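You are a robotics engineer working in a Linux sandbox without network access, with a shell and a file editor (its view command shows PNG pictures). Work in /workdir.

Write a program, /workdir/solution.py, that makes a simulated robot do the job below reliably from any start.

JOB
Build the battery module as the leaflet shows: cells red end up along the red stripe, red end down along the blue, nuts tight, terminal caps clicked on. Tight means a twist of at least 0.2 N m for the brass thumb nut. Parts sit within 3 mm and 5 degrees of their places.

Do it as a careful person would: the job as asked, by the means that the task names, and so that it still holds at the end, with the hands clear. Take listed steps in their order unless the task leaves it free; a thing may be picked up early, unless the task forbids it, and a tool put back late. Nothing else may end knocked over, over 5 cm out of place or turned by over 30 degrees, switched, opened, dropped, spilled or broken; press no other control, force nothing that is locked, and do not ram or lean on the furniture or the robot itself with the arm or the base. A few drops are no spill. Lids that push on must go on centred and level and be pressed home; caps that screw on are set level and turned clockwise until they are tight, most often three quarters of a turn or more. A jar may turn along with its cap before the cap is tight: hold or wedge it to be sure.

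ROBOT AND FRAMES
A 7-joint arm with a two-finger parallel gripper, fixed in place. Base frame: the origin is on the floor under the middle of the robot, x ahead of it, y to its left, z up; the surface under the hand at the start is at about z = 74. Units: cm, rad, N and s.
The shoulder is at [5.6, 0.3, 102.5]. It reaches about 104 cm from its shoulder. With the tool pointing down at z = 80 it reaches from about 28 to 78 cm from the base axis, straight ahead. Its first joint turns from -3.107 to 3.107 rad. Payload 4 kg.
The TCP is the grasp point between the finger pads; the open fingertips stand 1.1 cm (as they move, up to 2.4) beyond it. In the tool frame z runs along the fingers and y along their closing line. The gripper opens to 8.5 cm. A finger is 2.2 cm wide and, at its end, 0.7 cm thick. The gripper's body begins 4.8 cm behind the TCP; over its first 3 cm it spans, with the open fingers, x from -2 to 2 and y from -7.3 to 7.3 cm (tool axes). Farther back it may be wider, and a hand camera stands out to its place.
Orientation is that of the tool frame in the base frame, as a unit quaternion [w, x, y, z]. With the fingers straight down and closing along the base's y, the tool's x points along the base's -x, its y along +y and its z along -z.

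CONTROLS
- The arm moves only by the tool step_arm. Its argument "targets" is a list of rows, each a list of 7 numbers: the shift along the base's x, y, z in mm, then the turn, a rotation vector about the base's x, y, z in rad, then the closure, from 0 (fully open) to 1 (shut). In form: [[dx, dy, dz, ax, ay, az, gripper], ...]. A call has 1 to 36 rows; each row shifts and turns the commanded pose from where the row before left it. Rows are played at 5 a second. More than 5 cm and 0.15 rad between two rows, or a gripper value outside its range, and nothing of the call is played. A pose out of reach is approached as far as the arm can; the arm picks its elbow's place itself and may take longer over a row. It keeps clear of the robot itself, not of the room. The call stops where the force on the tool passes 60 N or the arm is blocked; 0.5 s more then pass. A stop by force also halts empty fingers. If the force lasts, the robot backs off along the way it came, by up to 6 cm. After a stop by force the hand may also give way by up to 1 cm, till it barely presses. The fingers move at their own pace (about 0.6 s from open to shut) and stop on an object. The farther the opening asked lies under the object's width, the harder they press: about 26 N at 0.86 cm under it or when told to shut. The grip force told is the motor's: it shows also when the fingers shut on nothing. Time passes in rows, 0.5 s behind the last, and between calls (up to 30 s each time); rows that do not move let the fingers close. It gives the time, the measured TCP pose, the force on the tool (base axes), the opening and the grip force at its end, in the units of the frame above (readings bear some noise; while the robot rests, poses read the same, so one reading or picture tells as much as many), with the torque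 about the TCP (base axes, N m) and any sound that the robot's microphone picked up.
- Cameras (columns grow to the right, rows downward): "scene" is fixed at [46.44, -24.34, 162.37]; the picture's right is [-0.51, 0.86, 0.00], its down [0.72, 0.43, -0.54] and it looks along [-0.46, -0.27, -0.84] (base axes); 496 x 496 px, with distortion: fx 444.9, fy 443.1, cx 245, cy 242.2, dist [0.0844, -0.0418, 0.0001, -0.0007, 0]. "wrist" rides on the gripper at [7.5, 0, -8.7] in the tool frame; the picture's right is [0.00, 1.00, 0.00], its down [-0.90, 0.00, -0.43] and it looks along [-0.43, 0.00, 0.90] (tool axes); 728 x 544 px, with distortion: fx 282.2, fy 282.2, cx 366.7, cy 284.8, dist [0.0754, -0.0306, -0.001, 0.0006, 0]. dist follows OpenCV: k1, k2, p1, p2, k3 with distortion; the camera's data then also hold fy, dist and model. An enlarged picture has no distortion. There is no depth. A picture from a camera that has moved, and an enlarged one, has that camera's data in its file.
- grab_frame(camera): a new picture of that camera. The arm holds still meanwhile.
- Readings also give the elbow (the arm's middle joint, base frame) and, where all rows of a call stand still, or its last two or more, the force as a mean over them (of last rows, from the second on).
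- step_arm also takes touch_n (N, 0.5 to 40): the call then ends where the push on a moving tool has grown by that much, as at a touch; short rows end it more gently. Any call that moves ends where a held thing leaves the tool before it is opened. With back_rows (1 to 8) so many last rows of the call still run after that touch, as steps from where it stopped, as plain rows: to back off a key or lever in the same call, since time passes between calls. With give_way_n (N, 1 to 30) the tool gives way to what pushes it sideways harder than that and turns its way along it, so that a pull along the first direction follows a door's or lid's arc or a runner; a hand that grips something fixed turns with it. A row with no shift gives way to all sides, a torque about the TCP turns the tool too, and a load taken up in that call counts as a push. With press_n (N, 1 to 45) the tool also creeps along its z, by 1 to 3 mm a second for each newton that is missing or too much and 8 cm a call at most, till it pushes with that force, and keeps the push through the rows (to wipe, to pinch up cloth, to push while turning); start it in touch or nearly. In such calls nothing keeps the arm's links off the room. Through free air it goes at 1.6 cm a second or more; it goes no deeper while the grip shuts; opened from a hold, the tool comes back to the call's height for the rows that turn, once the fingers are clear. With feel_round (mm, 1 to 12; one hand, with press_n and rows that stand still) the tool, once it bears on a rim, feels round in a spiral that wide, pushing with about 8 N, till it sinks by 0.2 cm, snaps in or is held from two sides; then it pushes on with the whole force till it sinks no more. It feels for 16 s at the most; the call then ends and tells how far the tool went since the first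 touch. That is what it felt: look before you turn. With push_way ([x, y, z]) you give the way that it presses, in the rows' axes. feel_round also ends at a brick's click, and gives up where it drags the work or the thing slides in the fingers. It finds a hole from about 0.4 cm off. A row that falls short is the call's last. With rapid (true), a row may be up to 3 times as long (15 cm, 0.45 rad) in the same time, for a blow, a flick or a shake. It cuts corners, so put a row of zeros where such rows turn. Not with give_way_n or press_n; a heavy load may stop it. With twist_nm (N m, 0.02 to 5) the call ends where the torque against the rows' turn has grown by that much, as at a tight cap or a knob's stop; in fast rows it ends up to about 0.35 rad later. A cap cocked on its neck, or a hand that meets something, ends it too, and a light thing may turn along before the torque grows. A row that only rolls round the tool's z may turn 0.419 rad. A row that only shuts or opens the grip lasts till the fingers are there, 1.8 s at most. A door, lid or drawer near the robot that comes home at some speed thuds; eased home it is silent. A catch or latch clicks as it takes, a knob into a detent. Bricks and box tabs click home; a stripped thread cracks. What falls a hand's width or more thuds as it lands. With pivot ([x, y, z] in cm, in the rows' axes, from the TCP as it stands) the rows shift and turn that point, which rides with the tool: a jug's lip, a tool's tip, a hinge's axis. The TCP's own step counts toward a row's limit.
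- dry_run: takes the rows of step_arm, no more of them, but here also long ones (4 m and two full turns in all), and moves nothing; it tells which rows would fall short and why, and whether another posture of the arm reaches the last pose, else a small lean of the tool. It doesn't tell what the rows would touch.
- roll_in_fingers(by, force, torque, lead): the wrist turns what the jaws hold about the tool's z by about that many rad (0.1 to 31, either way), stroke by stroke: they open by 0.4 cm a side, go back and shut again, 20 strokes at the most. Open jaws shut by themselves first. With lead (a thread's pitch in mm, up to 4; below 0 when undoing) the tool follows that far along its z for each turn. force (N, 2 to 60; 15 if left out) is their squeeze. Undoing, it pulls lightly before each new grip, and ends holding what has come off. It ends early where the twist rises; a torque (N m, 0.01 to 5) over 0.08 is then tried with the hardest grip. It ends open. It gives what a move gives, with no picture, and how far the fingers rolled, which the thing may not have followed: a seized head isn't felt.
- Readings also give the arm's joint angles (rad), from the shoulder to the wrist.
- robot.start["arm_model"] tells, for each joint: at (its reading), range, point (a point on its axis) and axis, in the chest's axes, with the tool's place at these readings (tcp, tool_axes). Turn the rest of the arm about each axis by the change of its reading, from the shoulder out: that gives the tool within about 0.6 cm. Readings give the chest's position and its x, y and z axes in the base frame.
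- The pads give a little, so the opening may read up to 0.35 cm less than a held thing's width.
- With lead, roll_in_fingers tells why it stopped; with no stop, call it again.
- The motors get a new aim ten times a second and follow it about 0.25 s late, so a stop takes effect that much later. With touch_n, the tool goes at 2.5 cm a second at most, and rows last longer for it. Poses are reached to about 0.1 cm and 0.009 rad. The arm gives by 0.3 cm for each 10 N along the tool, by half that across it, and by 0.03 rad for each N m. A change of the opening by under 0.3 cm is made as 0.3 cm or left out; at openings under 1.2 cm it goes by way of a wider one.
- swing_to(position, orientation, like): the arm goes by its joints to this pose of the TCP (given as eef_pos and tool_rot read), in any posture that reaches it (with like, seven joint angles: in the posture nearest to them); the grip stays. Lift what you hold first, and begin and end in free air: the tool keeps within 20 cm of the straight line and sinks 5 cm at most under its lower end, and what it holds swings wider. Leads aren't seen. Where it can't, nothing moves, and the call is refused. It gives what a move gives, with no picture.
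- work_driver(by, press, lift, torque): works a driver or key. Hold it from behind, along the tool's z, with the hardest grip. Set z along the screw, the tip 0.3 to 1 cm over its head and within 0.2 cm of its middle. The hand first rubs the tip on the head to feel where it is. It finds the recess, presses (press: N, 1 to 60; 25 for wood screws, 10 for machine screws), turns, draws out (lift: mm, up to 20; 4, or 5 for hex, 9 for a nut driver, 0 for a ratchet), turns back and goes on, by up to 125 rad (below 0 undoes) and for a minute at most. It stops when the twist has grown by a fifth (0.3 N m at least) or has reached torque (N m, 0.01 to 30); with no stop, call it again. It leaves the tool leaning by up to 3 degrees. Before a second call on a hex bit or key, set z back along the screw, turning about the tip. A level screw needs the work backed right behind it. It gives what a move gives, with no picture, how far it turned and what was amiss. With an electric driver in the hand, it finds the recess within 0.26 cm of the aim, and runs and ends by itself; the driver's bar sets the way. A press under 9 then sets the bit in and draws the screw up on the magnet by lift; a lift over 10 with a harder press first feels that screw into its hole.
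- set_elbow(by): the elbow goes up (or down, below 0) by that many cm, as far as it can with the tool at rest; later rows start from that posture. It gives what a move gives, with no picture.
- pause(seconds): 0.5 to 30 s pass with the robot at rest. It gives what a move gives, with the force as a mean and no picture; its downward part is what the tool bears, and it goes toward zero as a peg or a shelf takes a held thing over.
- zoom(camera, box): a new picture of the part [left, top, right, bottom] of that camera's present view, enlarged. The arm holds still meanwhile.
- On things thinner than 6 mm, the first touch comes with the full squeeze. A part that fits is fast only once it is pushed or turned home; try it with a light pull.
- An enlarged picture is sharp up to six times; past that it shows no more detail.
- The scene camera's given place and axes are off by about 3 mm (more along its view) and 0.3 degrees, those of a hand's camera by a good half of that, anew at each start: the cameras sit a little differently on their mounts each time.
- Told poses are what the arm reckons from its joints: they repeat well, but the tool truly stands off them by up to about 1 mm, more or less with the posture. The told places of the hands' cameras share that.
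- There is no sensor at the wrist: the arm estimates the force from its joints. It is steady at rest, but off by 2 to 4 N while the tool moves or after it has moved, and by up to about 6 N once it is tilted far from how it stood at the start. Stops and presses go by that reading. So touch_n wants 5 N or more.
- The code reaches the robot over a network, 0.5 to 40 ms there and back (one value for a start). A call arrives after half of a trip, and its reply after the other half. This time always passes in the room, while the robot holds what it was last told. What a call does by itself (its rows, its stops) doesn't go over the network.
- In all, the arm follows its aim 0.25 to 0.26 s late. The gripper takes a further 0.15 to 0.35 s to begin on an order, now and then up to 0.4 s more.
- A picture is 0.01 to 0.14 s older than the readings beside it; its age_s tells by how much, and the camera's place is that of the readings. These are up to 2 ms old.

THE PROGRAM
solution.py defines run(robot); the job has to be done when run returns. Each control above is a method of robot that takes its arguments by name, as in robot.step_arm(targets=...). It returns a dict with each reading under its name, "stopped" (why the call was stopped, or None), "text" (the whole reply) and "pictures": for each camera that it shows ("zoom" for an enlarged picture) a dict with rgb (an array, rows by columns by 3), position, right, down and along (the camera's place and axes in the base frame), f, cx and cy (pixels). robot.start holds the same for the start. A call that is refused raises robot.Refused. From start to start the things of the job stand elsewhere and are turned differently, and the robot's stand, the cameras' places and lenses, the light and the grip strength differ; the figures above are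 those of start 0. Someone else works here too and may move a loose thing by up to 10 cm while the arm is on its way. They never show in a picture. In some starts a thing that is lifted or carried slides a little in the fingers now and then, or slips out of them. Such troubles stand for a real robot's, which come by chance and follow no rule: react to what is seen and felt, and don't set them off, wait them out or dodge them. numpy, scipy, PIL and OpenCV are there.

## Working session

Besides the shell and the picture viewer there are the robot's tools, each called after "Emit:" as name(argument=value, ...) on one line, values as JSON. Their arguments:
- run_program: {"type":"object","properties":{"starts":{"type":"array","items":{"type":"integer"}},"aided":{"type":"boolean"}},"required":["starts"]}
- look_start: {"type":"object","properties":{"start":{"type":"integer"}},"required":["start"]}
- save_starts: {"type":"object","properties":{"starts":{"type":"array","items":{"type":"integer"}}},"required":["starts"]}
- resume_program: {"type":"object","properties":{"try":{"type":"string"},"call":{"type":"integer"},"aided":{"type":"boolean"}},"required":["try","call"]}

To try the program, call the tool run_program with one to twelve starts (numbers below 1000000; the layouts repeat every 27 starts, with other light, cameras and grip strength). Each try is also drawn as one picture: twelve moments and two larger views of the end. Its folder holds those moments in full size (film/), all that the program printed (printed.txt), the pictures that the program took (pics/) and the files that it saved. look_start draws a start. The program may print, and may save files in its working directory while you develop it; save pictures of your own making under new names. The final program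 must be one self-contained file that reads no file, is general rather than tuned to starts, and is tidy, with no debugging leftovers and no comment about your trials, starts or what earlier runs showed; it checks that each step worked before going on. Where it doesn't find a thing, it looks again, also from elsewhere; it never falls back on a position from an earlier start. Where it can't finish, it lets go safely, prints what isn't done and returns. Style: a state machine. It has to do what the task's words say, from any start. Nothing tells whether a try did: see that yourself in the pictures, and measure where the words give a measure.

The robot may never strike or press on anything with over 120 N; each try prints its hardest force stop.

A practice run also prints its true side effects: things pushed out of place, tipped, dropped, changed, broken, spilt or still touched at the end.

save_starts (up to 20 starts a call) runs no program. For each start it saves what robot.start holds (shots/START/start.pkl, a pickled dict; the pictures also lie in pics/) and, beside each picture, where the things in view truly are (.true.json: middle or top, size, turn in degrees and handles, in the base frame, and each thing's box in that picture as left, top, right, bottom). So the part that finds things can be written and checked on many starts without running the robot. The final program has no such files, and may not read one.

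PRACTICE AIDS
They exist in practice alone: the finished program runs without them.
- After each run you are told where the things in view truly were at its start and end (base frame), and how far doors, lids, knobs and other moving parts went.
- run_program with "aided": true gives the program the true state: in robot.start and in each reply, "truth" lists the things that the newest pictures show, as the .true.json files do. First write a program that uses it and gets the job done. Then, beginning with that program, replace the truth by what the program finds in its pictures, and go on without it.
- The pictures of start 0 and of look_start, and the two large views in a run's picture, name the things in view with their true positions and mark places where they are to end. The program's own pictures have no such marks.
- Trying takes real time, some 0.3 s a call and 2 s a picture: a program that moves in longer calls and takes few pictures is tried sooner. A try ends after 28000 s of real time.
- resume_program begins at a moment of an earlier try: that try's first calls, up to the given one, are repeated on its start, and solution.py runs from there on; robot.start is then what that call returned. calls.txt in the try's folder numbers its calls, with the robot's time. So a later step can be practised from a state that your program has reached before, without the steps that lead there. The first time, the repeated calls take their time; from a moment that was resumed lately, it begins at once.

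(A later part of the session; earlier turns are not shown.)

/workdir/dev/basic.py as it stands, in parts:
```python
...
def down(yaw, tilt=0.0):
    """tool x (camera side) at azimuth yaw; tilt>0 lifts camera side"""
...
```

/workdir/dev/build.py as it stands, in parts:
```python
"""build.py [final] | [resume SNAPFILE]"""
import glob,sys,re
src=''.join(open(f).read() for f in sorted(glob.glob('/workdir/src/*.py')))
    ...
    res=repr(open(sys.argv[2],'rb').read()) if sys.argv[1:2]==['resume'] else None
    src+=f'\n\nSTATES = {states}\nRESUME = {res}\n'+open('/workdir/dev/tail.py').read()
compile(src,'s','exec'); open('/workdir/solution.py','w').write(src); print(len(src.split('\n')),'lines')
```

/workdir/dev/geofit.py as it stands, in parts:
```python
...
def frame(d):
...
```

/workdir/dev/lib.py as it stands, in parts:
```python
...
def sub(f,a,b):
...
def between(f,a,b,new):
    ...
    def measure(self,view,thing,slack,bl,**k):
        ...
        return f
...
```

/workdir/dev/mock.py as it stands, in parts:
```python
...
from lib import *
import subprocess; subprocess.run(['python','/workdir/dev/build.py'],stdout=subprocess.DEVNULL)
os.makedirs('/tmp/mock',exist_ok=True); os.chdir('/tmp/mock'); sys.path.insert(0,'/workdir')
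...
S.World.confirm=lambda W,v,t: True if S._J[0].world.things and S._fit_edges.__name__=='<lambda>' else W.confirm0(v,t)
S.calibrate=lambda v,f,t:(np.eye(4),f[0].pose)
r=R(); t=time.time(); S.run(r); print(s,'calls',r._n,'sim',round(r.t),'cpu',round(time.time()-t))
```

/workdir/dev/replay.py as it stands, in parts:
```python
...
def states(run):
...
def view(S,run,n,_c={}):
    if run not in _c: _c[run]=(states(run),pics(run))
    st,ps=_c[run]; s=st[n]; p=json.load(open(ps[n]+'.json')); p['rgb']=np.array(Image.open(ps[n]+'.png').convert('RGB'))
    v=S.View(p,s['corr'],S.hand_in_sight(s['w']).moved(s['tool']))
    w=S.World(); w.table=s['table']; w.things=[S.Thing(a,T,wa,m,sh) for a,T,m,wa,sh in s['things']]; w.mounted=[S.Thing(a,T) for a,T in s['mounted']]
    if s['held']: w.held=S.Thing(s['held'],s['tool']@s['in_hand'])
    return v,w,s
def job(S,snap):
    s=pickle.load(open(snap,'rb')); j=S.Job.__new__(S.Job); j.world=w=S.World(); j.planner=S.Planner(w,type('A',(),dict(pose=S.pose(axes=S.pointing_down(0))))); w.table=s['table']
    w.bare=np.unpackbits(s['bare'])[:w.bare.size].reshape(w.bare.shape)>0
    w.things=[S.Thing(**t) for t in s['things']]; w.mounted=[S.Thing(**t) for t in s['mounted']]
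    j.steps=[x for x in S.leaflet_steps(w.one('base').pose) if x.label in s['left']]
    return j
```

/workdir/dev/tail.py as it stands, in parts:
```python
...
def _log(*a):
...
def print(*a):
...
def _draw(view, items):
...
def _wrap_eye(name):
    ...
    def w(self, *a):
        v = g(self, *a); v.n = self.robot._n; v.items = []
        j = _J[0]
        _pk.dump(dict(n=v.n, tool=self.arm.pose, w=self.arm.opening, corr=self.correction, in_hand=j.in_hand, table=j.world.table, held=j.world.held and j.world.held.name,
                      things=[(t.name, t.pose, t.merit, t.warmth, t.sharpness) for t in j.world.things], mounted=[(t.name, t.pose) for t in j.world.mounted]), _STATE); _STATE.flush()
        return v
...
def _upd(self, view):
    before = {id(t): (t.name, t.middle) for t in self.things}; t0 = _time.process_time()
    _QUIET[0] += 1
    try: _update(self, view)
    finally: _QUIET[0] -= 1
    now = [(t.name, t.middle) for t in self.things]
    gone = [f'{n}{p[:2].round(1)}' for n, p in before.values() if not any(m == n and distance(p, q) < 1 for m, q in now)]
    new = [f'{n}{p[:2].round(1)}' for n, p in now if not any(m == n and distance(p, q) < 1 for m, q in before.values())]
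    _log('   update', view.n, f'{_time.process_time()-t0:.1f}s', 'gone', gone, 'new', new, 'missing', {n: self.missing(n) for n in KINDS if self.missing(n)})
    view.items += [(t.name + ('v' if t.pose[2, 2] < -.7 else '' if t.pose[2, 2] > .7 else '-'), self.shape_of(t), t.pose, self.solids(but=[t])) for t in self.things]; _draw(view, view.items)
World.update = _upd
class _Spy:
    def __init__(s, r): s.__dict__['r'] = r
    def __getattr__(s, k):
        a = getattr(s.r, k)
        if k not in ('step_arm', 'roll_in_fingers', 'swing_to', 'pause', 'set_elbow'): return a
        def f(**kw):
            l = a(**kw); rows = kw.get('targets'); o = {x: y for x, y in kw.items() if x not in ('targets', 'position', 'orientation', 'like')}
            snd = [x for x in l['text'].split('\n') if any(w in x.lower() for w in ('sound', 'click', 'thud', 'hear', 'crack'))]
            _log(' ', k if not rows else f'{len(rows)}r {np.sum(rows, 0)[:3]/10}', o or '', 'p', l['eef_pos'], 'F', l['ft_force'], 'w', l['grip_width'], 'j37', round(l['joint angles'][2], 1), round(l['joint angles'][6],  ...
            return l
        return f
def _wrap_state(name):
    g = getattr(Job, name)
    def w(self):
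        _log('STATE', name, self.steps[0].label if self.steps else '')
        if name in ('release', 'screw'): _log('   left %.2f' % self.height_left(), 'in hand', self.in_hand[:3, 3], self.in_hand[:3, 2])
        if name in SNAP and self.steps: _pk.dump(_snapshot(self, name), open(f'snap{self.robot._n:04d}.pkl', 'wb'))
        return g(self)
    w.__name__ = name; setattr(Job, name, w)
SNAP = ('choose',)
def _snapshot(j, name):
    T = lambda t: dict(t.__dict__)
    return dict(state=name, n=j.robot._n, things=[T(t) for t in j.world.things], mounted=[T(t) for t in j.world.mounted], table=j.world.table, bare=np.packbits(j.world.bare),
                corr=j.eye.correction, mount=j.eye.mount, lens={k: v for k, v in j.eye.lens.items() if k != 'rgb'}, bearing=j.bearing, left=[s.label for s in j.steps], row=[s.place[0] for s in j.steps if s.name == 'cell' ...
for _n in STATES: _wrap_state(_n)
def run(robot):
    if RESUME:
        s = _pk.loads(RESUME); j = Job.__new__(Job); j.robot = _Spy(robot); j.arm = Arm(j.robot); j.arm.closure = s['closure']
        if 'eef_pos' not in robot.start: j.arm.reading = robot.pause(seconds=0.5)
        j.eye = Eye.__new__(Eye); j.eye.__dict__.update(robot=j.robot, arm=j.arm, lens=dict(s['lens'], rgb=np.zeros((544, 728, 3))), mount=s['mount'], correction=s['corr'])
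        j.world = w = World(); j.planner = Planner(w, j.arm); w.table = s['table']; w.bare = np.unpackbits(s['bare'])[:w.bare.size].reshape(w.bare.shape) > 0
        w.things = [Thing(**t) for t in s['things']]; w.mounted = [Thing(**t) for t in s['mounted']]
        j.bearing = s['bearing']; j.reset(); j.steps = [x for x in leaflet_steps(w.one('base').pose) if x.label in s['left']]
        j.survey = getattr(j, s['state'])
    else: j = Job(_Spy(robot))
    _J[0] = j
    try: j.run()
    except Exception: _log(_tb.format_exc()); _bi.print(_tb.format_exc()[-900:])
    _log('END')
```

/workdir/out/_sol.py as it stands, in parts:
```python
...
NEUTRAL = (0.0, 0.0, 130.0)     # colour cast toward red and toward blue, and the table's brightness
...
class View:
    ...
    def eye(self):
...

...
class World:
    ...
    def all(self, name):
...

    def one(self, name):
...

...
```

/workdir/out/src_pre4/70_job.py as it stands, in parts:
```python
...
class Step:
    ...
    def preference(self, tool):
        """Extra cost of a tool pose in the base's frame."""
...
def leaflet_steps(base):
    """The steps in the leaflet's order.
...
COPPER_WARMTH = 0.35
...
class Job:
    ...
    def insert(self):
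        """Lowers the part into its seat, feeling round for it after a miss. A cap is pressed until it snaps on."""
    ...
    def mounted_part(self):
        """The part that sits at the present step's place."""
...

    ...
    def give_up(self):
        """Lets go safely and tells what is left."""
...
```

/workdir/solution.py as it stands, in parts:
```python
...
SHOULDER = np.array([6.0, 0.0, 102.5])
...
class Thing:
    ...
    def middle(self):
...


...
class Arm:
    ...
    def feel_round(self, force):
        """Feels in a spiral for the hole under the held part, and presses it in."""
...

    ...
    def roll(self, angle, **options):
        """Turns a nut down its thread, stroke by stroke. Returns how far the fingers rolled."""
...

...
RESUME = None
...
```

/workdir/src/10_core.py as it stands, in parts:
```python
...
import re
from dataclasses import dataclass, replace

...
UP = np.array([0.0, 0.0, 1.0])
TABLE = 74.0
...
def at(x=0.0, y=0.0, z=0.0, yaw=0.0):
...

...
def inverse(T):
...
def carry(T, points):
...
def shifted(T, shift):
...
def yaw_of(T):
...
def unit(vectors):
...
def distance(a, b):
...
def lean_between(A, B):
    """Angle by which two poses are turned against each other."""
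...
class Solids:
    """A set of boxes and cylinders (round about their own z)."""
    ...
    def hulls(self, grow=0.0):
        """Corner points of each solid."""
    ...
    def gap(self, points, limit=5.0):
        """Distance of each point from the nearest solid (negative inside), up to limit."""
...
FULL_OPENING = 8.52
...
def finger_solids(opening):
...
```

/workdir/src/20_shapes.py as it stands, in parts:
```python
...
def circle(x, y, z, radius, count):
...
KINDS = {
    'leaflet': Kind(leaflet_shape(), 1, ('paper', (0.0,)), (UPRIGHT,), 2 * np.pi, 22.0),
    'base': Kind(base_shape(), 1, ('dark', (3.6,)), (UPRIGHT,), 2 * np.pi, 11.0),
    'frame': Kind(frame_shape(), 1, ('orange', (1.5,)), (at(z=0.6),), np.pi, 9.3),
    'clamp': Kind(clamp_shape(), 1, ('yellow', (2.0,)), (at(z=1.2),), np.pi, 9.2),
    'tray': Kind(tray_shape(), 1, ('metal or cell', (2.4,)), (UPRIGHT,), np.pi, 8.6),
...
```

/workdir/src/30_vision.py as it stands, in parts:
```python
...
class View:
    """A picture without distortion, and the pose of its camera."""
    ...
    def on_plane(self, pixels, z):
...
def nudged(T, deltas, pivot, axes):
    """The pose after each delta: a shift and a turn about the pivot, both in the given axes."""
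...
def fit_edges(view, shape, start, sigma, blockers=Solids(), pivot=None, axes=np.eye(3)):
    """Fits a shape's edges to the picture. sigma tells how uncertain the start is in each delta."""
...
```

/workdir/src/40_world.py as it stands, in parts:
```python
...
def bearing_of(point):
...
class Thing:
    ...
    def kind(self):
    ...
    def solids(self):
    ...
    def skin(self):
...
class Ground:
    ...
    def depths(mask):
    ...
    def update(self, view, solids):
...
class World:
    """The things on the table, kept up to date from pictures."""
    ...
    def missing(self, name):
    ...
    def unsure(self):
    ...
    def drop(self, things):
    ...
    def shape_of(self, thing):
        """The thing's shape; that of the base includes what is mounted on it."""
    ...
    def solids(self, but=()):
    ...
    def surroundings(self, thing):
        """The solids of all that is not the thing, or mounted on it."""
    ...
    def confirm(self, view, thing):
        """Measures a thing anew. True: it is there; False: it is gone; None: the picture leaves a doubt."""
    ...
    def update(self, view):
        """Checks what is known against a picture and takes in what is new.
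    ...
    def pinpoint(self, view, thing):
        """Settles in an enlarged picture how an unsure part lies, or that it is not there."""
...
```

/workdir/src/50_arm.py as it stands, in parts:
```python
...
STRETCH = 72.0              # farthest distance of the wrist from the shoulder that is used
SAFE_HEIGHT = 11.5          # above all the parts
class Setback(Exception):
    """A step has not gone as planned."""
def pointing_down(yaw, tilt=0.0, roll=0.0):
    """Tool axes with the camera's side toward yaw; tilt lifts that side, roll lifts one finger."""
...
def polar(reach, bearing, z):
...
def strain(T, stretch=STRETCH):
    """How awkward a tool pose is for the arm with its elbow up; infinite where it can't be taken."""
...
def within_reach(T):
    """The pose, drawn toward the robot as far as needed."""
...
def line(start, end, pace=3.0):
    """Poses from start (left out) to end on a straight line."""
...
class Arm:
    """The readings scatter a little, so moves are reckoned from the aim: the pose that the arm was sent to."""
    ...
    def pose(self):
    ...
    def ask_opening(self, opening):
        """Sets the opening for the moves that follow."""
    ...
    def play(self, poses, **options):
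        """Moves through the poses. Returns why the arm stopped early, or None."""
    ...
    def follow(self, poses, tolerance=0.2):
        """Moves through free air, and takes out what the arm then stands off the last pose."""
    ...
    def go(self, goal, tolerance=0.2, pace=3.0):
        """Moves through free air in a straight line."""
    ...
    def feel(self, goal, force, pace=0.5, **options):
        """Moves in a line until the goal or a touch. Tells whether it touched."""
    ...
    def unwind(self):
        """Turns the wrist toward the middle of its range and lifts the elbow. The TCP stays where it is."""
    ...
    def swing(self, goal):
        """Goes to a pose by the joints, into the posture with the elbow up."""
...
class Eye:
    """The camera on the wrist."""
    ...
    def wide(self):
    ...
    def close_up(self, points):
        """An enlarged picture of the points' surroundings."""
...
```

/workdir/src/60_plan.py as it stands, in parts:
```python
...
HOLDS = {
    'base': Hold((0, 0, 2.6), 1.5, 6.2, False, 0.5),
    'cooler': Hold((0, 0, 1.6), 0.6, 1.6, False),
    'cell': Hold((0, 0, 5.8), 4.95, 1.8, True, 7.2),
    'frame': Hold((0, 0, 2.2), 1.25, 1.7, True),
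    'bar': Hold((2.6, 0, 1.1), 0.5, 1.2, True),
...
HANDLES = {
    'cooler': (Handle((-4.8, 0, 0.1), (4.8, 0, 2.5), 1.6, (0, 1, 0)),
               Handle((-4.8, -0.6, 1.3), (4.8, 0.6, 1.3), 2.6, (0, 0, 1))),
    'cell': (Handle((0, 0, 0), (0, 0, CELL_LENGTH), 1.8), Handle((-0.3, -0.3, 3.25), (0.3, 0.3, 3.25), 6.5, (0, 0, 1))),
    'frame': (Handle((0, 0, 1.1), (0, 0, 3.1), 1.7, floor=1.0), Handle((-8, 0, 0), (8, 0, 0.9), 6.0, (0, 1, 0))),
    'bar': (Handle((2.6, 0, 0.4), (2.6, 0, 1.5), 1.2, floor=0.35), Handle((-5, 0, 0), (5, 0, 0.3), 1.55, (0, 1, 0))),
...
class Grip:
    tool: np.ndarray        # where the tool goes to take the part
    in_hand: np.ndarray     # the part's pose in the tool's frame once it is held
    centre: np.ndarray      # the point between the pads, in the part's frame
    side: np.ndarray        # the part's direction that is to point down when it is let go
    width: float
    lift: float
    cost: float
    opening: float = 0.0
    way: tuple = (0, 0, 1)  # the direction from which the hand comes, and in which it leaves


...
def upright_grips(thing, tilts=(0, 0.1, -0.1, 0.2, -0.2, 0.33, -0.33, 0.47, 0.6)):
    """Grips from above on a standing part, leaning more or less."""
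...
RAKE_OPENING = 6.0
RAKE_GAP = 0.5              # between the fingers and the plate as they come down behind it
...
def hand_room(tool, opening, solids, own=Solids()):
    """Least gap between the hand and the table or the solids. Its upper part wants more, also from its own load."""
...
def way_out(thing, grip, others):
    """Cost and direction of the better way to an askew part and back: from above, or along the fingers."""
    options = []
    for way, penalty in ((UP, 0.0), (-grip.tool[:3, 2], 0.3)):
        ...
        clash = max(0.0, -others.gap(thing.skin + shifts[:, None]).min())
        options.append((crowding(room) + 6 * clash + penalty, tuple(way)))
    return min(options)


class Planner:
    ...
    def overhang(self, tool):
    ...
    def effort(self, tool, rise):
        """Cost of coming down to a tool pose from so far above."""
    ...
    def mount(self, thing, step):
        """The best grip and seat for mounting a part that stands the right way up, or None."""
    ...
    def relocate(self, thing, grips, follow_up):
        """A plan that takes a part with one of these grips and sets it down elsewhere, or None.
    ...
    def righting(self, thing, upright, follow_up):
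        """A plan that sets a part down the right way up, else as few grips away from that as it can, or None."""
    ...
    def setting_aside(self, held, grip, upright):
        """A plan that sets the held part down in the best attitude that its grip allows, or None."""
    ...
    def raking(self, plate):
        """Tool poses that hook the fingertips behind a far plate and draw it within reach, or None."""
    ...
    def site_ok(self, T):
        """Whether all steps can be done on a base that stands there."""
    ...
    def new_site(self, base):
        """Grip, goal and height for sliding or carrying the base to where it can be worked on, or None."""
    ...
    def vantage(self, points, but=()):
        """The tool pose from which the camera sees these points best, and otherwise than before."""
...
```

```bash
cd /workdir; grep -h "too hard\|torque asked" runs/013_start1/log.txt | cut -c1-420 | head -4; python - <<'E'
import sys; sys.path.insert(0,'/workdir/dev')
from lib import *
between('70_job.py',"COPPER_WARMTH = 0.35",None,'''COPPER_WARMTH = 0.35
NUT_TWIST = 0.32            # N m
LEAST_TWIST = 0.26
RUN_DOWN = 27.0             # turn that takes a nut from the start of its thread to just above the plate
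PATIENCE = 200              # states that one step may take; a setback counts as ten


class Job:
    """Each state is a method that returns the next state."""

    def __init__(self, robot):
        self.robot = robot
        self.arm = Arm(robot)
        self.eye = Eye(robot, self.arm)
        self.world = World()
        self.planner = Planner(self.world, self.arm)
        scene = View(robot.start['pictures']['scene'])
        self.world.ground.update(scene, Solids())
        self.bearing = bearing_of(scene.on_plane(scene.centre[None], TABLE)[0])
        self.reset()

    def reset(self):
        self.steps = None
        self.plan = None
        self.in_hand = None         # pose of the held part in the tool's frame
        self.site = None            # pose of the module as seen from where the hand is
        self.misses = 0             # tries at seating the held part
        self.lookouts = iter(())    # poses from which a stray part is yet to be sought
        self.patience = PATIENCE

    def run(self):
        state = self.survey
        while state:
            self.patience -= 1
            try:
                state = state() if self.patience > 0 else self.give_up()
            except (Setback, self.robot.Refused) as setback:
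                print(f'Setback in {state.__name__}: {setback}')
                self.patience -= 10
                self.planner.shunned.append(self.arm.pose)
                state = self.recover

    @property
    def step(self):
        return self.steps[0]

    @property
    def base(self):
        if not self.world.one('base'):
            raise Setback('the base is not where it was')
        return self.world.one('base')

    # ---- moving and looking

    def carry_along(self):
        if self.world.held:
            self.world.held.pose = self.arm.pose @ self.in_hand

    def load(self):
        """Points on the held part, in the tool's frame."""
        return carry(self.in_hand, self.world.held.kind.shape.skin) if self.world.held else np.zeros((0, 3))

    def travel(self, goal):
        opening = max(self.arm.opening, FULL_OPENING * (1 - self.arm.closure))
        self.arm.follow(self.planner.way(self.arm.aim, goal, opening, self.load()))
        self.carry_along()

    def rise(self, height=SAFE_HEIGHT):
        """Goes straight up until the fingers and their load are at this height above the table."""
        arm = self.arm
        lowest = carry(arm.aim, np.vstack([*finger_solids(arm.opening).hulls(), self.load()]))[:, 2].min()
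        if lowest < TABLE + height:
            arm.follow([within_reach(T) for T in line(arm.aim, shifted(arm.aim, UP * (TABLE + height - lowest)))])
        self.carry_along()

    def withdraw(self, height=SAFE_HEIGHT):
        """Takes the empty hand up, opens it and looks down."""
        self.rise(height)
        if self.arm.wound:
            self.arm.unwind()
        self.arm.grip(FULL_OPENING)
        return self.look()

    def look(self):
        view = self.eye.wide()
        self.world.update(view)
        return view

    def look_from(self, tool):
        self.arm.ask_opening(FULL_OPENING)
        self.travel(tool)
        return self.look()

    def look_from_above(self, tool):
        """Takes a picture from above a tool pose, unless the hand is there already. Tells whether it did."""
        above = within_reach(shifted(tool, UP * max(5.0, TABLE + 10.8 - tool[2, 3])))
        while hand_room(above, FULL_OPENING, self.world.solids()) < 0.7 and above[2, 3] < TABLE + 25:
            above = within_reach(shifted(above, UP))
        if distance(above[:3, 3], self.arm.pose[:3, 3]) < 2.5 and lean_between(above, self.arm.pose) < 0.4:
            return False
        self.look_from(above)
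        return True

    def overviews(self):
        """Poses from which the table is seen, the likeliest first."""
        for reach, tilt, height, turns in ((44, 0.45, 34, (-0.33, 0.33)), (32, 0.2, 30, (0.3, -0.3)),
                                           (58, 0.4, 28, (-0.4, 0, 0.4)), (44, 0.4, 34, (0.8, -0.8, -1.3, 1.3))):
            for bearing in np.clip(self.bearing + np.array(turns), -3.0, 3.0):
                tool = pose(polar(reach, bearing, TABLE + height), pointing_down(bearing, tilt))
                if self.planner.overhang(tool) < 5:
                    yield tool

    def search(self, found, most=None):
        """Looks from one place after another until found() holds."""
        for tool in itertools.islice(self.overviews(), most):
            if found():
                break
            self.look_from(tool)
        return found()

    def locate_module(self, view):
        """Measures the module from where the hand is: the arm's reckoning is a little off in each posture."""
        fit = fit_edges(view, self.world.shape_of(self.base), self.base.pose,
                        np.array([0.08, 0.08, 0.04, 0.001, 0.001, 0.005]), self.world.surroundings(self.base))
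        self.site = fit.pose if fit.support > 0.45 else self.base.pose

    # ---- getting ready

    def survey(self):
        self.arm.grip(FULL_OPENING)
        self.arm.swing(pose(polar(44, self.bearing - 0.33, TABLE + 34), pointing_down(self.bearing - 0.33, 0.45)))
        self.search(lambda: not any(self.world.missing(name) for name in KINDS), most=4)
        if not self.search(lambda: self.world.one('base')):
            raise Setback('the base was not found')
        self.bearing = bearing_of(self.base.middle)
        return self.choose

    def move_base(self):
        """Draws the base to where the hand can stand upright over all of it."""
        base, arm = self.base, self.arm
        site = self.planner.new_site(base)
        if site is None:
            self.look_from(self.planner.vantage(base.skin[::20], but=[base]))
            raise Setback('there is no free place for the base')
        grip, goal, height = site
        if self.look_from_above(grip.tool):
            return self.choose
        self.reach_down(grip.tool, grip.opening, 1.5)
        self.squeeze(grip)
        try:
            way = [base.pose] + line(base.pose, goal, 0.8)
            arm.play([shifted(T, UP * height) @ inverse(grip.in_hand) for T in way])
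            if height:
                arm.feel(shifted(arm.aim, -UP * (height + 0.1)), 10)
            reached = arm.pose @ grip.in_hand
            base.pose, base.sharpness = at(*reached[:2, 3], TABLE, yaw_of(reached)), 0.0
        finally:
            arm.grip(grip.opening)
        self.withdraw()
        return self.choose

    def calibrate(self):
        """Finds how the camera truly sits, from three views of the base."""
        base, views = self.base, []
        for turned in (-1.3, 0.0, 1.3):
            yaw = bearing_of(base.middle) + turned
            self.travel(within_reach(pose(base.pose[:3, 3] + UP * 15.5, pointing_down(yaw))))
            if not self.world.confirm(self.eye.wide(), base):
                raise Setback('the base is not where it was')
            views.append(self.eye.close_up(np.vstack(base.solids.hulls())))
        for _ in range(2):
            fits = [fit_edges(view, base.kind.shape, base.pose, np.array([0.25, 0.25, 0.15, 0.004, 0.004, 0.02]),
                              self.world.surroundings(base)) for view in views]
            if min(fit.support for fit in fits) < 0.5:
                raise Setback('the base was not seen well')
            correction, T = calibrate(views, fits)
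            base.pose = at(*T[:2, 3], TABLE, yaw_of(T))
        self.eye.correction = correction
        for thing in self.world.things:
            thing.sharpness = 0.0
        self.steps = leaflet_steps(base.pose)
        return self.choose

    # ---- parts that have gone astray

    def lose(self, name, *hints):
        """Begins a search for a part that may lie anywhere and in any attitude, likeliest near the hints."""
        self.world.lose(name, hints)
        self.lookouts = self.hiding_places(hints)

    def hiding_places(self, hints):
        """Poses that look at the hints, over the whole table, and then in between the larger things."""
        for hint in hints[:1] * 2:
            yield self.planner.vantage(circle(*hint[:2, 3], TABLE + 1, 6.0, 12))
        yield from itertools.islice(self.overviews(), 2)
        shelters = [thing for name in ('base', 'tray', 'rack') for thing in self.world.all(name)]
        for thing in sorted(shelters, key=lambda thing: distance(thing.middle, (hints or [self.arm.pose])[0][:3, 3])):
            for _ in range(4):
                yield self.planner.vantage(thing.skin[::20], but=self.world.things)

    def examine(self):
        """Looks closely at a part whose attitude is in doubt."""
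        doubted = self.world.unsure()[0]
        self.look_from(self.planner.vantage(doubted.skin[::len(doubted.skin) // 40], but=[doubted]))
        for thing in self.world.unsure():
            if distance(thing.middle, doubted.middle) < 3:
                self.world.pinpoint(self.eye.close_up(np.vstack(thing.solids.hulls(1.0))), thing)
        return self.choose

    # ---- choosing a part and a grip

    def suitable(self):
        """The loose parts that could serve the present step."""
        things = self.world.all(self.step.name)
        return [thing for thing in things if thing.warmth > COPPER_WARMTH] if self.step.copper else things

    def turning(self, thing):
        """By how many quarter turns a part is off the attitude that the step needs; -1 for one that is askew."""
        return -1 if thing.askew else 1 - round(thing.pose[2, 2]) * (1 if self.step.red_up else -1)

    def plan_for(self, thing):
        """What to do next with this part: mount it, turn it, bring it nearer or take it out of the way."""
        planner, step = self.planner, self.step

        def mounting():
            plan = planner.mount(thing, step)
            return plan.cost if plan else np.inf

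        if thing not in self.suitable():
            return planner.righting(thing, True, lambda: 0.0)
        if self.turning(thing) == 0:
            return planner.mount(thing, step) or planner.relocate(thing, upright_grips(thing), mounting)
        return planner.righting(thing, step.red_up, mounting)

    def best_plan(self):
        """The easiest plan for a part that is askew, else for one of those that need least turning."""
        things = sorted(self.suitable(), key=lambda thing: -self.world.solids(but=[thing]).gap(thing.middle + UP, 8.0))
        for turning in (-1, 0, 1, 2):
            plans = (self.plan_for(thing) for thing in things if self.turning(thing) == turning)
            plans = list(itertools.islice(filter(None, plans), 1 if turning else 3))
            if plans:
                return min(plans, key=lambda plan: plan.cost)
        return None

    def clearing_plan(self):
        """A plan for the nearest part that may be in the way, or None."""
        wanted = self.suitable()
        gaps = {other: min(other.solids.gap(thing.skin).min() for thing in wanted)
                for other in self.world.things if other.name in HANDLES and other not in wanted}
        blockers = [other for other in sorted(gaps, key=gaps.get) if gaps[other] < 3.5 or other.askew]
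        return next(filter(None, map(self.plan_for, blockers)), None)

    def choose(self):
        world = self.world
        if self.steps == []:
            return self.finish
        if not self.search(lambda: world.one('base')):
            raise Setback('the base was not found')
        if self.steps is None:
            return self.calibrate if self.planner.site_ok(self.base.pose) else self.move_base
        if self.mounted_part():
            return self.tighten if self.step.tightens else self.verify
        if world.unsure():
            return self.examine
        lookout = next(self.lookouts, None) if any(map(world.missing, world.astray)) else None
        if lookout is not None:
            self.look_from(lookout)
            return self.choose
        if not self.search(self.suitable):
            self.lose(self.step.name)
            raise Setback(f'the part for the {self.step.label} was not found')
        return self.choose if world.unsure() else self.choose_grip

    def choose_grip(self):
        self.plan = self.best_plan()
        if not self.plan and self.step.name == 'clamp' and self.turning(self.world.one('clamp')) == 0:
            if self.planner.raking(self.world.one('clamp')):
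                return self.rake
        self.plan = self.plan or self.clearing_plan()
        if self.plan:
            return self.take
        self.suitable()[0].sure = False
        raise Setback(f'no grip was found for the {self.step.label}')

    # ---- taking a part

    def reach_down(self, tool, opening, clear=4.5, way=UP):
        """Lowers the open fingers to a pose, the last stretch by touch."""
        arm = self.arm
        arm.ask_opening(opening)
        entry = shifted(tool, np.multiply(way, min(clear, arm.aim[2, 3] - tool[2, 3])))
        above = within_reach(shifted(entry, UP * (arm.aim[2, 3] - entry[2, 3])))
        arm.follow([above] * 2 + line(above, entry))
        if arm.feel(tool, 9) and (arm.pose[:3, 3] - tool[:3, 3]) @ way > 0.25:
            raise Setback('the fingers met something on the way down')

    def centre_on(self, thing, grip):
        """Makes sure that the part is between the open fingers, and evens them out."""
        arm, before = self.arm, thing.pose
        fit = self.world.measure(self.eye.wide(), thing, 0.25, self.world.solids(but=[thing]), either_way=False)
        if fit.share < 0.25:
            return
        if fit.support < 0.4:
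            raise Setback('the part is not between the fingers')
        thing.pose = fit.pose
        centred = shifted(grip.tool, (carry(thing.pose, grip.centre) - carry(before, grip.centre)) * (1, 1, 0))
        if distance(arm.pose[:3, 3], centred[:3, 3]) > (0.05 if thing.name == 'nut' else 0.1):
            arm.go(centred, 0.05)

    def squeeze(self, grip):
        arm = self.arm
        arm.grip(grip.width - 1.0)
        if not grip.width - 0.45 < arm.opening < grip.width + 0.2:
            opening = arm.opening
            arm.grip(grip.opening)
            raise Setback(f'the fingers closed to {opening} cm, not on the part')

    def approach(self):
        """Looks at the part from where the hand is to come down, and plans anew until that place holds good."""
        planned, grip = self.plan.thing, self.plan.grip
        if not self.look_from_above(shifted(grip.tool, 4.5 * (grip.way - UP))):
            return self.take
        thing = min(self.world.all(planned.name), key=lambda thing: distance(thing.middle, planned.middle), default=None)
        if thing is None or distance(thing.middle, planned.middle) > 3 or not thing.sure:
            return self.choose
        self.plan = self.plan_for(thing)
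        return self.approach if self.plan else self.choose

    def take(self):
        thing, grip, arm = self.plan.thing, self.plan.grip, self.arm
        try:
            self.reach_down(grip.tool, grip.opening, min(grip.lift + 1.0, 4.5), grip.way)
            self.centre_on(thing, grip)
            self.squeeze(grip)
        except Setback:
            return self.back_out(*sys.exc_info())
        off_centre = carry(inverse(arm.pose) @ thing.pose, grip.centre) - carry(grip.in_hand, grip.centre)
        self.in_hand, self.misses = shifted(grip.in_hand, off_centre * (1, 0, 1)), 0
        self.world.drop([thing])
        self.world.held = thing
        top = shifted(arm.aim, np.multiply(grip.way, grip.lift))
        if not thing.askew:
            arm.go(top, pace=1.5)
        elif arm.feel(top, 14):
            self.world.things.append(self.let_go(grip.opening - grip.width))
            raise Setback('the part is caught')
        return self.bring if self.plan.mounts else self.set_down

    def measure_held(self, view):
        """Measures how the part sits in the fingers: as before, slid or turned. Tells whether it was seen."""
        held, tool, grip = self.world.held, self.arm.pose, self.plan.grip
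        self.carry_along()
        ahead = unit(np.cross(tool[:3, 1], -UP))
        axes = np.column_stack([ahead, tool[:3, 1], np.cross(ahead, tool[:3, 1])])
        pivot, blockers = carry(held.pose, grip.centre), self.world.solids(but=[held])
        spin = float(HOLDS[held.name].is_round and held.kind.span > 0)
        lean = 0.02 if held.kind.radius > 2 or held.name == 'cell' else 0.002

        def fitted(slide, pitch, *sigma):
            start = shifted(nudged(held.pose, (0, 0, 0, 0, pitch, 0), pivot, axes)[0], slide)
            return fit_edges(view, held.kind.shape, start, np.array(sigma), blockers, pivot=pivot + slide, axes=axes)

        fit = fitted(0, 0, 0.012, 0.04, 0.3, lean / 2, lean, 0.004 + 0.03 * spin)
        slides = [(0, 0), (0.9 * axes[:, 2], 0), (-0.9 * tool[:3, :3] @ grip.tool[2, :3], 0)]
        for slide, pitch in slides + [(0, pitch) for pitch in (0.3, -0.3, 0.6, -0.6, 0.9, -0.9)]:
            loose = fitted(slide, pitch, 0.3, 0.05, 0.4, 2 * lean, 0.12, 0.004 + 0.1 * spin)
            fit = loose if loose.support > max(0.42, fit.support) + (0.08 if lean > 0.01 else 0.15) else fit
            if fit.support > 0.55:
                break
        if fit.support < 0.4:
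            return False
        held.pose, self.in_hand = fit.pose, inverse(tool) @ fit.pose
        return True

    def let_go(self, play):
        self.arm.grip(self.plan.grip.width + play)
        held, self.world.held = self.world.held, None
        return held

    def set_down(self):
        """Puts the held part down on the table, by touch."""
        goal, arm, held = self.plan.goal, self.arm, self.world.held
        self.travel(within_reach(shifted(goal, UP * 4.5) @ inverse(self.in_hand)))
        view = self.eye.wide()
        seen = self.measure_held(view)
        self.world.update(view)
        others, tool = self.world.solids(but=[held]), goal @ inverse(self.in_hand)
        if others.gap(carry(goal, held.kind.shape.skin)).min() < 0.5:
            raise Setback('the free place is taken')
        if not np.isfinite(strain(tool, STRETCH + 0.5)) or hand_room(shifted(tool, UP / 2), arm.opening, others) < 0:
            raise Setback('the part has turned in the fingers')
        if not arm.feel(shifted(tool, UP * 0.9), 9):
            arm.feel(shifted(tool, -UP * 0.2), 6, pace=0.2)
        self.carry_along()
        as_planned = seen and held.pose[2, 3] < goal[2, 3] + 0.5
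        self.let_go(1.0)
        held.pose = shifted(held.pose, UP * (TABLE - held.skin[:, 2].min()))
        rests = [rest for rest in held.kind.rests if rest[2, :3] @ -self.plan.grip.side > 0.98 or self.lies(held, rest)]
        held.askew, held.sure, held.sharpness = not rests, as_planned and bool(rests), 0.0
        self.world.things.append(held)
        if not held.sure:
            self.lose(held.name, held.pose)
        self.withdraw(8.5)
        return self.choose
''')
E
```

```text
[383 821s]   roll_in_fingers {'by': 15.0, 'force': 15, 'lead': 1.0, 'torque': 0.32} p [62.62, 3.29, 85.51] F [-1.4, 0.9, 0.3] w 3.76 j37 0.5 -1.7 the twist at the wrist rose to the torque asked for  {'fingers rolled': 13.003, 'strokes': 7} 
[396 904s]   roll_in_fingers {'by': 15.0, 'force': 15, 'lead': 1.0, 'torque': 0.32} p [63.56, -11.93, 85.61] F [-2.3, -0.1, -1.5] w 3.8 j37 0.2 -1.0 it turns too hard, or the strokes slip, at about 0.28 N m  {'fingers rolled': 5.986, 'strokes': 5} 
[409 959s]   roll_in_fingers {'by': 15.0, 'force': 15, 'lead': 1.0, 'torque': 0.32} p [63.71, -11.97, 85.61] F [-0.6, 0.8, 0.0] w 3.8 j37 0.2 0.1 the twist at the wrist rose to the torque asked for  {'fingers rolled': 11.921, 'strokes': 8} 
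```

```bash
cd /workdir; python - <<'E'
import sys; sys.path.insert(0,'/workdir/dev')
from lib import *
J='70_job.py'; P='60_plan.py'
sub('10_core.py',"from dataclasses import dataclass, replace","from dataclasses import dataclass, field, replace")
sub(P,"    way: tuple = (0, 0, 1)  # the direction from which the hand comes, and in which it leaves\n","    way: np.ndarray = field(default_factory=UP.copy)    # the hand comes from this direction and leaves in it\n")
sub(P,"penalty, tuple(way)))\n    return min(options)","penalty, way))\n    return min(options, key=lambda option: option[0])")
sub(J,"entry = shifted(tool, np.multiply(way, min(clear, arm.aim[2, 3] - tool[2, 3])))","entry = shifted(tool, way * min(clear, arm.aim[2, 3] - tool[2, 3]))")
between(J,"        if self.turning(thing) == 0:\n            return planner.mount","    def best_plan",'''        if self.turning(thing) == 0:
            plan = planner.mount(thing, step) or planner.relocate(thing, upright_grips(thing), mounting)
            if plan or thing.kind.span:
                return plan
        return planner.righting(thing, step.red_up, mounting)

''')
between(J,"    def clearing_plan(self):","    def choose(self):","")
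between(J,"    def choose_grip(self):","    # ---- taking a part",'''    def choose_grip(self):
        self.plan = self.best_plan()
        if self.plan:
            return self.approach
        return self.rake if self.step.name == 'clamp' and not self.world.one('clamp').askew else self.make_room

    def make_room(self):
        """Plans to take away the nearest part that may be in the way."""
        wanted = self.suitable()
        gaps = {other: min(other.solids.gap(thing.skin).min() for thing in wanted)
                for other in self.world.things if other.name in HANDLES and other not in wanted}
        blockers = [other for other in sorted(gaps, key=gaps.get) if gaps[other] < 3.5 or other.askew]
        self.plan = next(filter(None, map(self.plan_for, blockers)), None)
        if self.plan:
            return self.approach
        wanted[0].sure = False
        raise Setback(f'no grip was found for the {self.step.label}')

    def rake(self):
        """Draws the clamp plate along its rest until it is within reach."""
        plate, arm = self.world.one('clamp'), self.arm
        raking = self.planner.raking(plate)
        if raking is None:
            return self.make_room
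        hook, end = raking
        if self.look_from_above(hook):
            return self.choose
        self.reach_down(hook, RAKE_OPENING)
        arm.feel(end, 15)
        way = (arm.pose[:3, 3] - hook[:3, 3]) * (1, 1, 0)
        plate.pose, plate.sharpness = shifted(plate.pose, way - RAKE_GAP * unit(way)), 0.0
        arm.go(shifted(arm.aim, -RAKE_GAP * unit(way)))
        self.withdraw(8.5)
        return self.choose

''')
between(J,"    def take(self):","    def measure_held",'''    def lift(self, thing, grip):
        """Lifts the gripped part. One that is askew may be caught under something, and is lifted by touch."""
        arm = self.arm
        off_centre = carry(inverse(arm.pose) @ thing.pose, grip.centre) - carry(grip.in_hand, grip.centre)
        self.in_hand, self.misses = shifted(grip.in_hand, off_centre * (1, 0, 1)), 0
        self.world.drop([thing])
        self.world.held = thing
        if not thing.askew:
            arm.go(shifted(arm.aim, UP * grip.lift), pace=1.5)
        elif arm.feel(shifted(arm.aim, grip.way * grip.lift), 14):
            self.world.things.append(self.let_go(grip.opening - grip.width))
            raise Setback('the part is caught')

    def take(self):
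        thing, grip, arm = self.plan.thing, self.plan.grip, self.arm
        try:
            self.reach_down(grip.tool, grip.opening, min(grip.lift + 1.0, 4.5), grip.way)
            self.centre_on(thing, grip)
            self.squeeze(grip)
            self.lift(thing, grip)
        except Setback:
            if not self.world.held:
                thing.sure = False
                self.lose(thing.name, thing.pose)
            arm.play(line(arm.aim, shifted(arm.aim, grip.way * 4.5)))
            raise
        return self.bring if self.plan.mounts else self.set_down

''')
between(J,"        self.carry_along()\n        as_planned",None,'''        as_planned = seen and arm.pose[2, 3] < tool[2, 3] + 0.5
        self.world.things.append(self.let_go(1.0))
        held.pose, held.sharpness = shifted(goal, UP * (TABLE - carry(goal, held.kind.shape.skin)[:, 2].min())), 0.0
        held.askew = all(abs(rest[2, 2] - goal[2, 2]) > 0.02 for rest in held.kind.rests)
        held.sure = as_planned and not held.askew
        if not held.sure:
            self.lose(held.name, held.pose)
        self.withdraw(8.5)
        return self.choose

    # ---- mounting it

    def over_seat(self, rise=0.0, aside=0.0):
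        """The tool pose that holds the part so far above and beside its seat."""
        return self.site @ at(y=aside, z=rise) @ self.plan.goal @ inverse(self.in_hand)

    def height_left(self):
        return self.arm.pose[2, 3] - self.over_seat()[2, 3]

    def check_grip(self, view):
        """Makes sure that the part can still be seated as it sits in the fingers."""
        if not self.measure_held(view):
            raise Setback('the part was not seen in the fingers')
        tool, held = self.over_seat(), self.world.held
        room = hand_room(tool, self.plan.grip.width + 0.5, self.world.solids(but=[held]))
        askew = held.name == 'nut' and (np.hypot(*self.in_hand[:2, 3]) > 0.16 or tool[2, 2] > -0.9994)
        if askew or room < -0.05 or not np.isfinite(strain(tool, STRETCH + 0.7)):
            raise Setback('the part has shifted in the fingers')

    def bring(self):
        """Carries the part over the module and looks at both."""
        self.site = self.base.pose
        self.travel(within_reach(self.over_seat(max(SAFE_HEIGHT - 0.7 - self.step.place[2], self.step.entry + 1.2))))
        view = self.eye.wide()
        self.check_grip(view)
        self.world.update(view)
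        moved = distance(self.site[:3, 3], self.base.pose[:3, 3]) > 1.0
        self.site = self.base.pose
        return self.bring if moved else self.align

    def align(self):
        """Brings the part to just above its seat, by pictures that show both."""
        step, arm, held = self.step, self.arm, self.world.held
        rise = step.entry + 0.55
        aside = 0.2 * np.sign(step.place[1]) if step.name == 'cell' else 0.0
        arm.go(within_reach(self.over_seat(max(rise, self.height_left()), aside)), 0.07)
        if arm.feel(self.over_seat(rise, aside), 9):
            raise Setback('the part met something above its seat')
        for _ in range(4):
            self.carry_along()
            target = carry(self.site, circle(*step.place[:2], step.place[2] + step.entry, 3.0, 8))
            view = self.eye.close_up(np.vstack(held.solids.hulls(0.6) + [target]))
            self.check_grip(view)
            self.locate_module(view)
            corners = carry(self.in_hand, np.vstack(held.kind.shape.solids.hulls()))
            miss = carry(self.over_seat(rise, aside), corners) - carry(arm.pose, corners)
            if np.linalg.norm(miss[:, :2], axis=1).max() < 0.15:
                arm.go(self.over_seat(rise), 0.04)
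                return self.screw if step.name == 'nut' else self.insert
            arm.go(self.over_seat(rise, aside), 0.05)
        raise Setback('the part could not be lined up')

    def insert(self):
        """Lowers the part into its seat, feeling round for it after a miss. A cap is pressed until it snaps on."""
        arm, is_cap = self.arm, 'cap' in self.step.name
        force = 26 + 4 * self.misses if is_cap else 10 + 3 * self.misses
        arm.feel(self.over_seat(-0.03 * force), force, pace=0.2)
        if self.misses and self.height_left() > self.step.entry - 0.4 and not is_cap:
            arm.feel_round(10)
        if self.height_left() < 0.25 and (not is_cap or arm.snapped):
            return self.release
        self.misses += 1
        arm.go(self.over_seat(self.step.entry + 0.55))
        if self.misses > 2:
            raise Setback('the part does not go in')
        return self.align

    def screw(self):
        """Sets the nut on its post and runs it down to just above the clamp plate."""
        arm, turned = self.arm, 0.0
        arm.feel(self.over_seat(0.35), 6, pace=0.1)
        if self.height_left() > 0.75:
            raise Setback('the nut does not go onto its post')
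        self.world.held, nut = None, self.world.held
        while turned < RUN_DOWN - 1:
            turned += arm.roll(RUN_DOWN - turned)
            if arm.reading['stopped']:
                break
        self.world.held = nut
        return self.release

    def release(self):
        part = self.let_go(1.2 if self.step.name == 'nut' else 0.55)
        part.pose = self.plan.goal
        self.world.mounted.append(part)
        return self.verify

    def mounted_part(self):
        """The part that sits at the present step's place, or None."""
        return next((part for part in self.world.mounted
                     if part.name == self.step.name and distance(part.pose[:2, 3], self.step.place[:2]) < 1), None)

    def tighten(self):
        """Turns a nut that is on its post until it is tight."""
        arm, nut = self.arm, self.mounted_part()

        def tool(site):
            tools = [grip.tool for grip in upright_grips(Thing('nut', site @ nut.pose), tilts=(0,))]
            return min(tools, key=lambda T: self.planner.effort(T, 0) + self.step.preference(inverse(site) @ T))

        self.look_from_above(tool(self.base.pose))
        self.reach_down(shifted(tool(self.base.pose), UP * 1.8), 3.8)
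        self.locate_module(self.eye.wide())
        self.reach_down(tool(self.site), 3.8)
        for _ in range(3):
            arm.roll(15, torque=NUT_TWIST)
            if arm.reading['stopped']:
                break
        short_of_it = re.search(r'at about ([\\d.]+) n m', arm.text)
        if 'torque asked' not in arm.text and not (short_of_it and float(short_of_it.group(1)) >= LEAST_TWIST):
            raise Setback('the nut did not come tight')
        nut.pose = at(*self.step.place)
        return self.verify

    def in_place(self, view, part, least_support):
        """Whether a picture shows a mounted part on its seat. A nut that is not yet tight may stand a little higher."""
        self.locate_module(view)
        seat = self.site @ part.pose
        self.world.mounted.remove(part)
        fit = fit_edges(view, part.kind.shape, seat, np.array([0.03, 0.03, 0.25, 0.01, 0.01, 0.005]), self.world.solids())
        self.world.mounted.append(part)
        proud, loose_nut = fit.pose[2, 3] - seat[2, 3], part.name == 'nut' and not self.step.tightens
        if fit.support < least_support or not -0.35 < proud < (0.6 if loose_nut else 0.35):
            return False
        part.pose = shifted(part.pose, UP * max(proud - 0.15, 0) * loose_nut)
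        return True

    def second_look(self, part):
        """An enlarged picture of a mounted part, from a new side."""
        edges = carry(self.base.pose @ part.pose, part.kind.shape.edges[::4, :3])
        self.travel(self.planner.vantage(edges))
        return self.eye.close_up(np.vstack([edges - 2.0, edges + 2.0]))

    def verify(self):
        """Checks in a picture, and in doubt in two more, that the part sits in its place."""
        step, part = self.step, self.mounted_part()
        if not (self.in_place(self.withdraw(SAFE_HEIGHT + 1.5), part, 0.4)
                or any(self.in_place(self.second_look(part), part, 0.5) for _ in range(2))):
            self.world.mounted.remove(part)
            self.lose(part.name, self.site @ part.pose)
            if step.tightens:
                self.steps.insert(0, replace(step, label='nut', tightens=False))
            raise Setback(f'the {step.label} is not in its place')
        self.steps.pop(0)
        self.patience, self.planner.shunned, self.planner.visited = PATIENCE, [], []
        return self.choose

    # ---- troubles and the end

    def holds_part(self):
        """Whether the part is still in the fingers. If it is not, the search for it begins."""
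        held, plan = self.world.held, self.plan
        if held and (self.arm.opening < plan.grip.width - 0.5 or 'left the tool' in self.arm.text):
            self.carry_along()
            self.world.held = None
            fallen = shifted(held.pose, UP * (TABLE - held.skin[:, 2].min()))
            self.lose(held.name, fallen, *([self.base.pose @ plan.goal] if plan.mounts else []))
        return self.world.held is not None

    def recover(self):
        """Gets the hand clear and looks anew. A part that is still held is set aside, to be taken afresh."""
        if not self.holds_part():
            self.withdraw()
            return self.choose if self.world.things else self.survey
        self.rise()
        plan = self.planner.setting_aside(self.world.held, replace(self.plan.grip, in_hand=self.in_hand), self.step.red_up)
        if plan is None:
            raise Setback('there is no place to set the part aside')
        self.plan = plan
        return self.set_down

    def give_up(self):
        """Lets go safely and tells what is left."""
        try:
            if self.holds_part():
                self.recover()()
            self.rise(20)
        except (Setback, self.robot.Refused):
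            self.arm.play(line(self.arm.aim, shifted(self.arm.aim, -UP * 15), 0.5), touch_n=6)
            self.arm.grip(self.arm.opening + 1.0)
            self.arm.play([shifted(self.arm.aim, UP * 12)])
        print('Not done: ' + (', '.join(step.label for step in self.steps) if self.steps else 'the whole module'))

    def finish(self):
        self.rise(20)
        print('The module is built.')


def run(robot):
    Job(robot).run()
''')
E
python dev/build.py final && python -m pyflakes solution.py; awk 'length>120{print FILENAME": "FNR": "length}' src/*.py
```

```text
2622 lines
src/30_vision.py: 262: 122
src/40_world.py: 60: 121
src/40_world.py: 318: 121
src/50_arm.py: 130: 126
src/70_job.py: 397: 121
src/70_job.py: 605: 122
src/70_job.py: 651: 123
python3.13: No module named pyflakes
```

```bash
cd /workdir; python - <<'E'
import sys; sys.path.insert(0,'/workdir/dev')
from lib import *
T='/workdir/dev/tail.py'
sub(T," table=j.world.table, held="," astray=dict(j.world.astray), balance=self.balance, flags=[(t.askew, t.sure) for t in j.world.things], held=")
sub(T,"table=j.world.table, bare=np.packbits(j.world.bare),","astray=j.world.astray, bare=np.packbits(j.world.ground.bare), top=np.packbits(j.world.ground.inland > 0), balance=j.eye.balance,")
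sub(T,"w.table = s['table']; w.bare = np.unpackbits(s['bare'])[:w.bare.size].reshape(w.bare.shape) > 0","w.astray = s.get('astray', {}); w.ground.bare = np.unpackbits(s['bare'])[:w.ground.bare.size].reshape(w.ground.bare.shape) > 0")
sub(T,"correction=s['corr'])","correction=s['corr'], balance=s.get('balance', NEUTRAL))")
sub(T,"        j.survey = getattr(j, s['state'])\n","        j.survey = getattr(j, s['state']); _J[0] = j; j.look()\n")
sub(T,"""    gone = [f""","""    odd = [f"{t.name}{t.middle.round(1)}{'A' * t.askew}{'?' * (not t.sure)}z{t.pose[:3, 2].round(2)}m{t.merit:.2f}" for t in self.things if t.askew or not t.sure]
    gone = [f""")
sub(T,"if self.missing(n)})","if self.missing(n)}, *odd)")
sub(T,"World.update = _upd\n","""World.update = _upd
_pinpoint = World.pinpoint
def _pin(self, view, thing):
    old = list(self.things); t0 = _time.process_time(); _QUIET[0] += 1
    try: _pinpoint(self, view, thing)
    finally: _QUIET[0] -= 1
    new = [t for t in self.things if t not in old]
    _log('   pinpoint', view.n, f'{_time.process_time()-t0:.1f}s', thing.name, [f"{t.middle.round(2)} askew {t.askew} z{t.pose[:3, 2].round(2)} x{t.pose[:3, 0].round(2)} merit {t.merit:.2f} sup {t.showing:.2f}" for t in new] or 'MIRAGE')
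    _draw(view, [(t.name, t.kind.shape, t.pose, self.solids(but=[t])) for t in new])
World.pinpoint = _pin
# injected drops: DROPS = {label prefix: probability}
_RNG = [None]; _DONE = set()
_travel = Job.travel
def _trav(self, goal):
    held = self.world.held
    if held and DROPS and self.plan.mounts and self.step.label not in _DONE:
        _DONE.add(self.step.label)
        if _RNG[0].random() < max([p for k, p in DROPS.items() if self.step.label.startswith(k)] + [0]):
            poses = self.planner.way(self.arm.aim, goal, self.arm.opening, self.load())
            k = int(_RNG[0].integers(1, len(poses) + 1)); self.arm.play(poses[:k]); _log('INJECT drop', held.name, 'at', self.arm.pose[:3, 3], k, len(poses))
            self.arm.ask_opening(self.plan.grip.width + 1.5); self.arm.play((poses + poses[-1:] * 3)[k:k + 3])
            self.arm.reading = dict(self.arm.reading, text='the held thing left the tool'); raise Setback('injected drop')
    return _travel(self, goal)
Job.travel = _trav
""")
sub(T,"        if name in ('release', 'screw')","""        if name in ('take', 'set_down'): g_ = self.plan.grip; _log('   plan', self.plan.thing.name, 'mounts' if self.plan.mounts else f'to {self.plan.goal[:3, 3].round(1)} side {g_.side.round(2)}', f'cost {self.plan.cost:.2f} w {g_.width} open {g_.opening:.1f} z', g_.tool[:3, 2].round(2), 'way', g_.way.round(2), 'c', g_.centre.round(2))
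        if name in ('release', 'screw')""")
sub(T,"    _J[0] = j\n    try","    _J[0] = j; _RNG[0] = np.random.default_rng(int(abs(robot.start['eef_pos'][0] * 1000 + robot.start['eef_pos'][1] * 77)) + SEED + int(np.asarray(robot.start['pictures']['scene']['rgb']).sum() if not RESUME else 0))\n    try")
B='/workdir/dev/build.py'
sub(B,"RESUME = {res}\\n'","RESUME = {res}\\nDROPS = {os.environ.get(\"DROPS\", \"{}\")}\\nSEED = {os.environ.get(\"SEED\", 0)}\\n'")
sub(B,"import glob,sys,re","import glob,sys,re,os")
R='/workdir/dev/replay.py'
sub(R,"w.table=s['table']; w.things=[S.Thing(a,T,wa,m,sh) for a,T,m,wa,sh in s['things']];","w.astray=s.get('astray',{}); w.things=[S.Thing(a,T,wa,m,sh,0,*f) for (a,T,m,wa,sh),f in zip(s['things'],s.get('flags',[(False,True)]*99))];")
sub(R,".moved(s['tool']))",".moved(s['tool']),s.get('balance',S.NEUTRAL))")
between(R,"def job(S,snap):",None,'''def job(S,snap):
    s=pickle.load(open(snap,'rb')); j=S.Job.__new__(S.Job); j.world=w=S.World(); j.arm=type('A',(),dict(pose=S.pose(axes=S.pointing_down(0)))); j.planner=S.Planner(w,j.arm)
    w.things=[S.Thing(**t) for t in s['things']]; w.mounted=[S.Thing(**t) for t in s['mounted']]; w.astray=s.get('astray',{})
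    j.steps=[x for x in S.leaflet_steps(w.one('base').pose) if x.label in s['left']]
    g=w.ground; un=lambda k: np.unpackbits(s[k])[:g.bare.size].reshape(g.bare.shape)>0
    if 'top' in s:
        g.bare=un('bare'); top=un('top'); g.inland=g.depths(top); g.beyond=g.depths(~top&(np.linalg.norm(g.grid[...,:2]-S.SHOULDER[:2],axis=2)>S.OWN_SPACE))
    else:
        run=snap.rsplit('/',1)[0]
        for n in sorted(states(run))[:3]: g.update(view(S,run,n)[0],w.solids())
    return j
''')
M='/workdir/dev/mock.py'
sub(M,"S.calibrate=lambda v,f,t:","S.calibrate=lambda v,f:")
E
python dev/build.py; grep -n "^STATES" solution.py; (python dev/mock.py 0; grep -c . /tmp/mock/log.txt; grep "PRINT\|Error" /tmp/mock/log.txt) 2>&1 | tail
```

```text
2743 lines
2624:STATES = ['align', 'approach', 'bring', 'calibrate', 'choose', 'choose_grip', 'examine', 'finish', 'insert', 'make_room', 'move_base', 'rake', 'recover', 'release', 'screw', 'set_down', 'survey', 'take', 'tighten', 'verify']
[405] The module is built.
0 calls 405 sim 488 cpu 48
541
[405 488s] PRINT The module is built.
```

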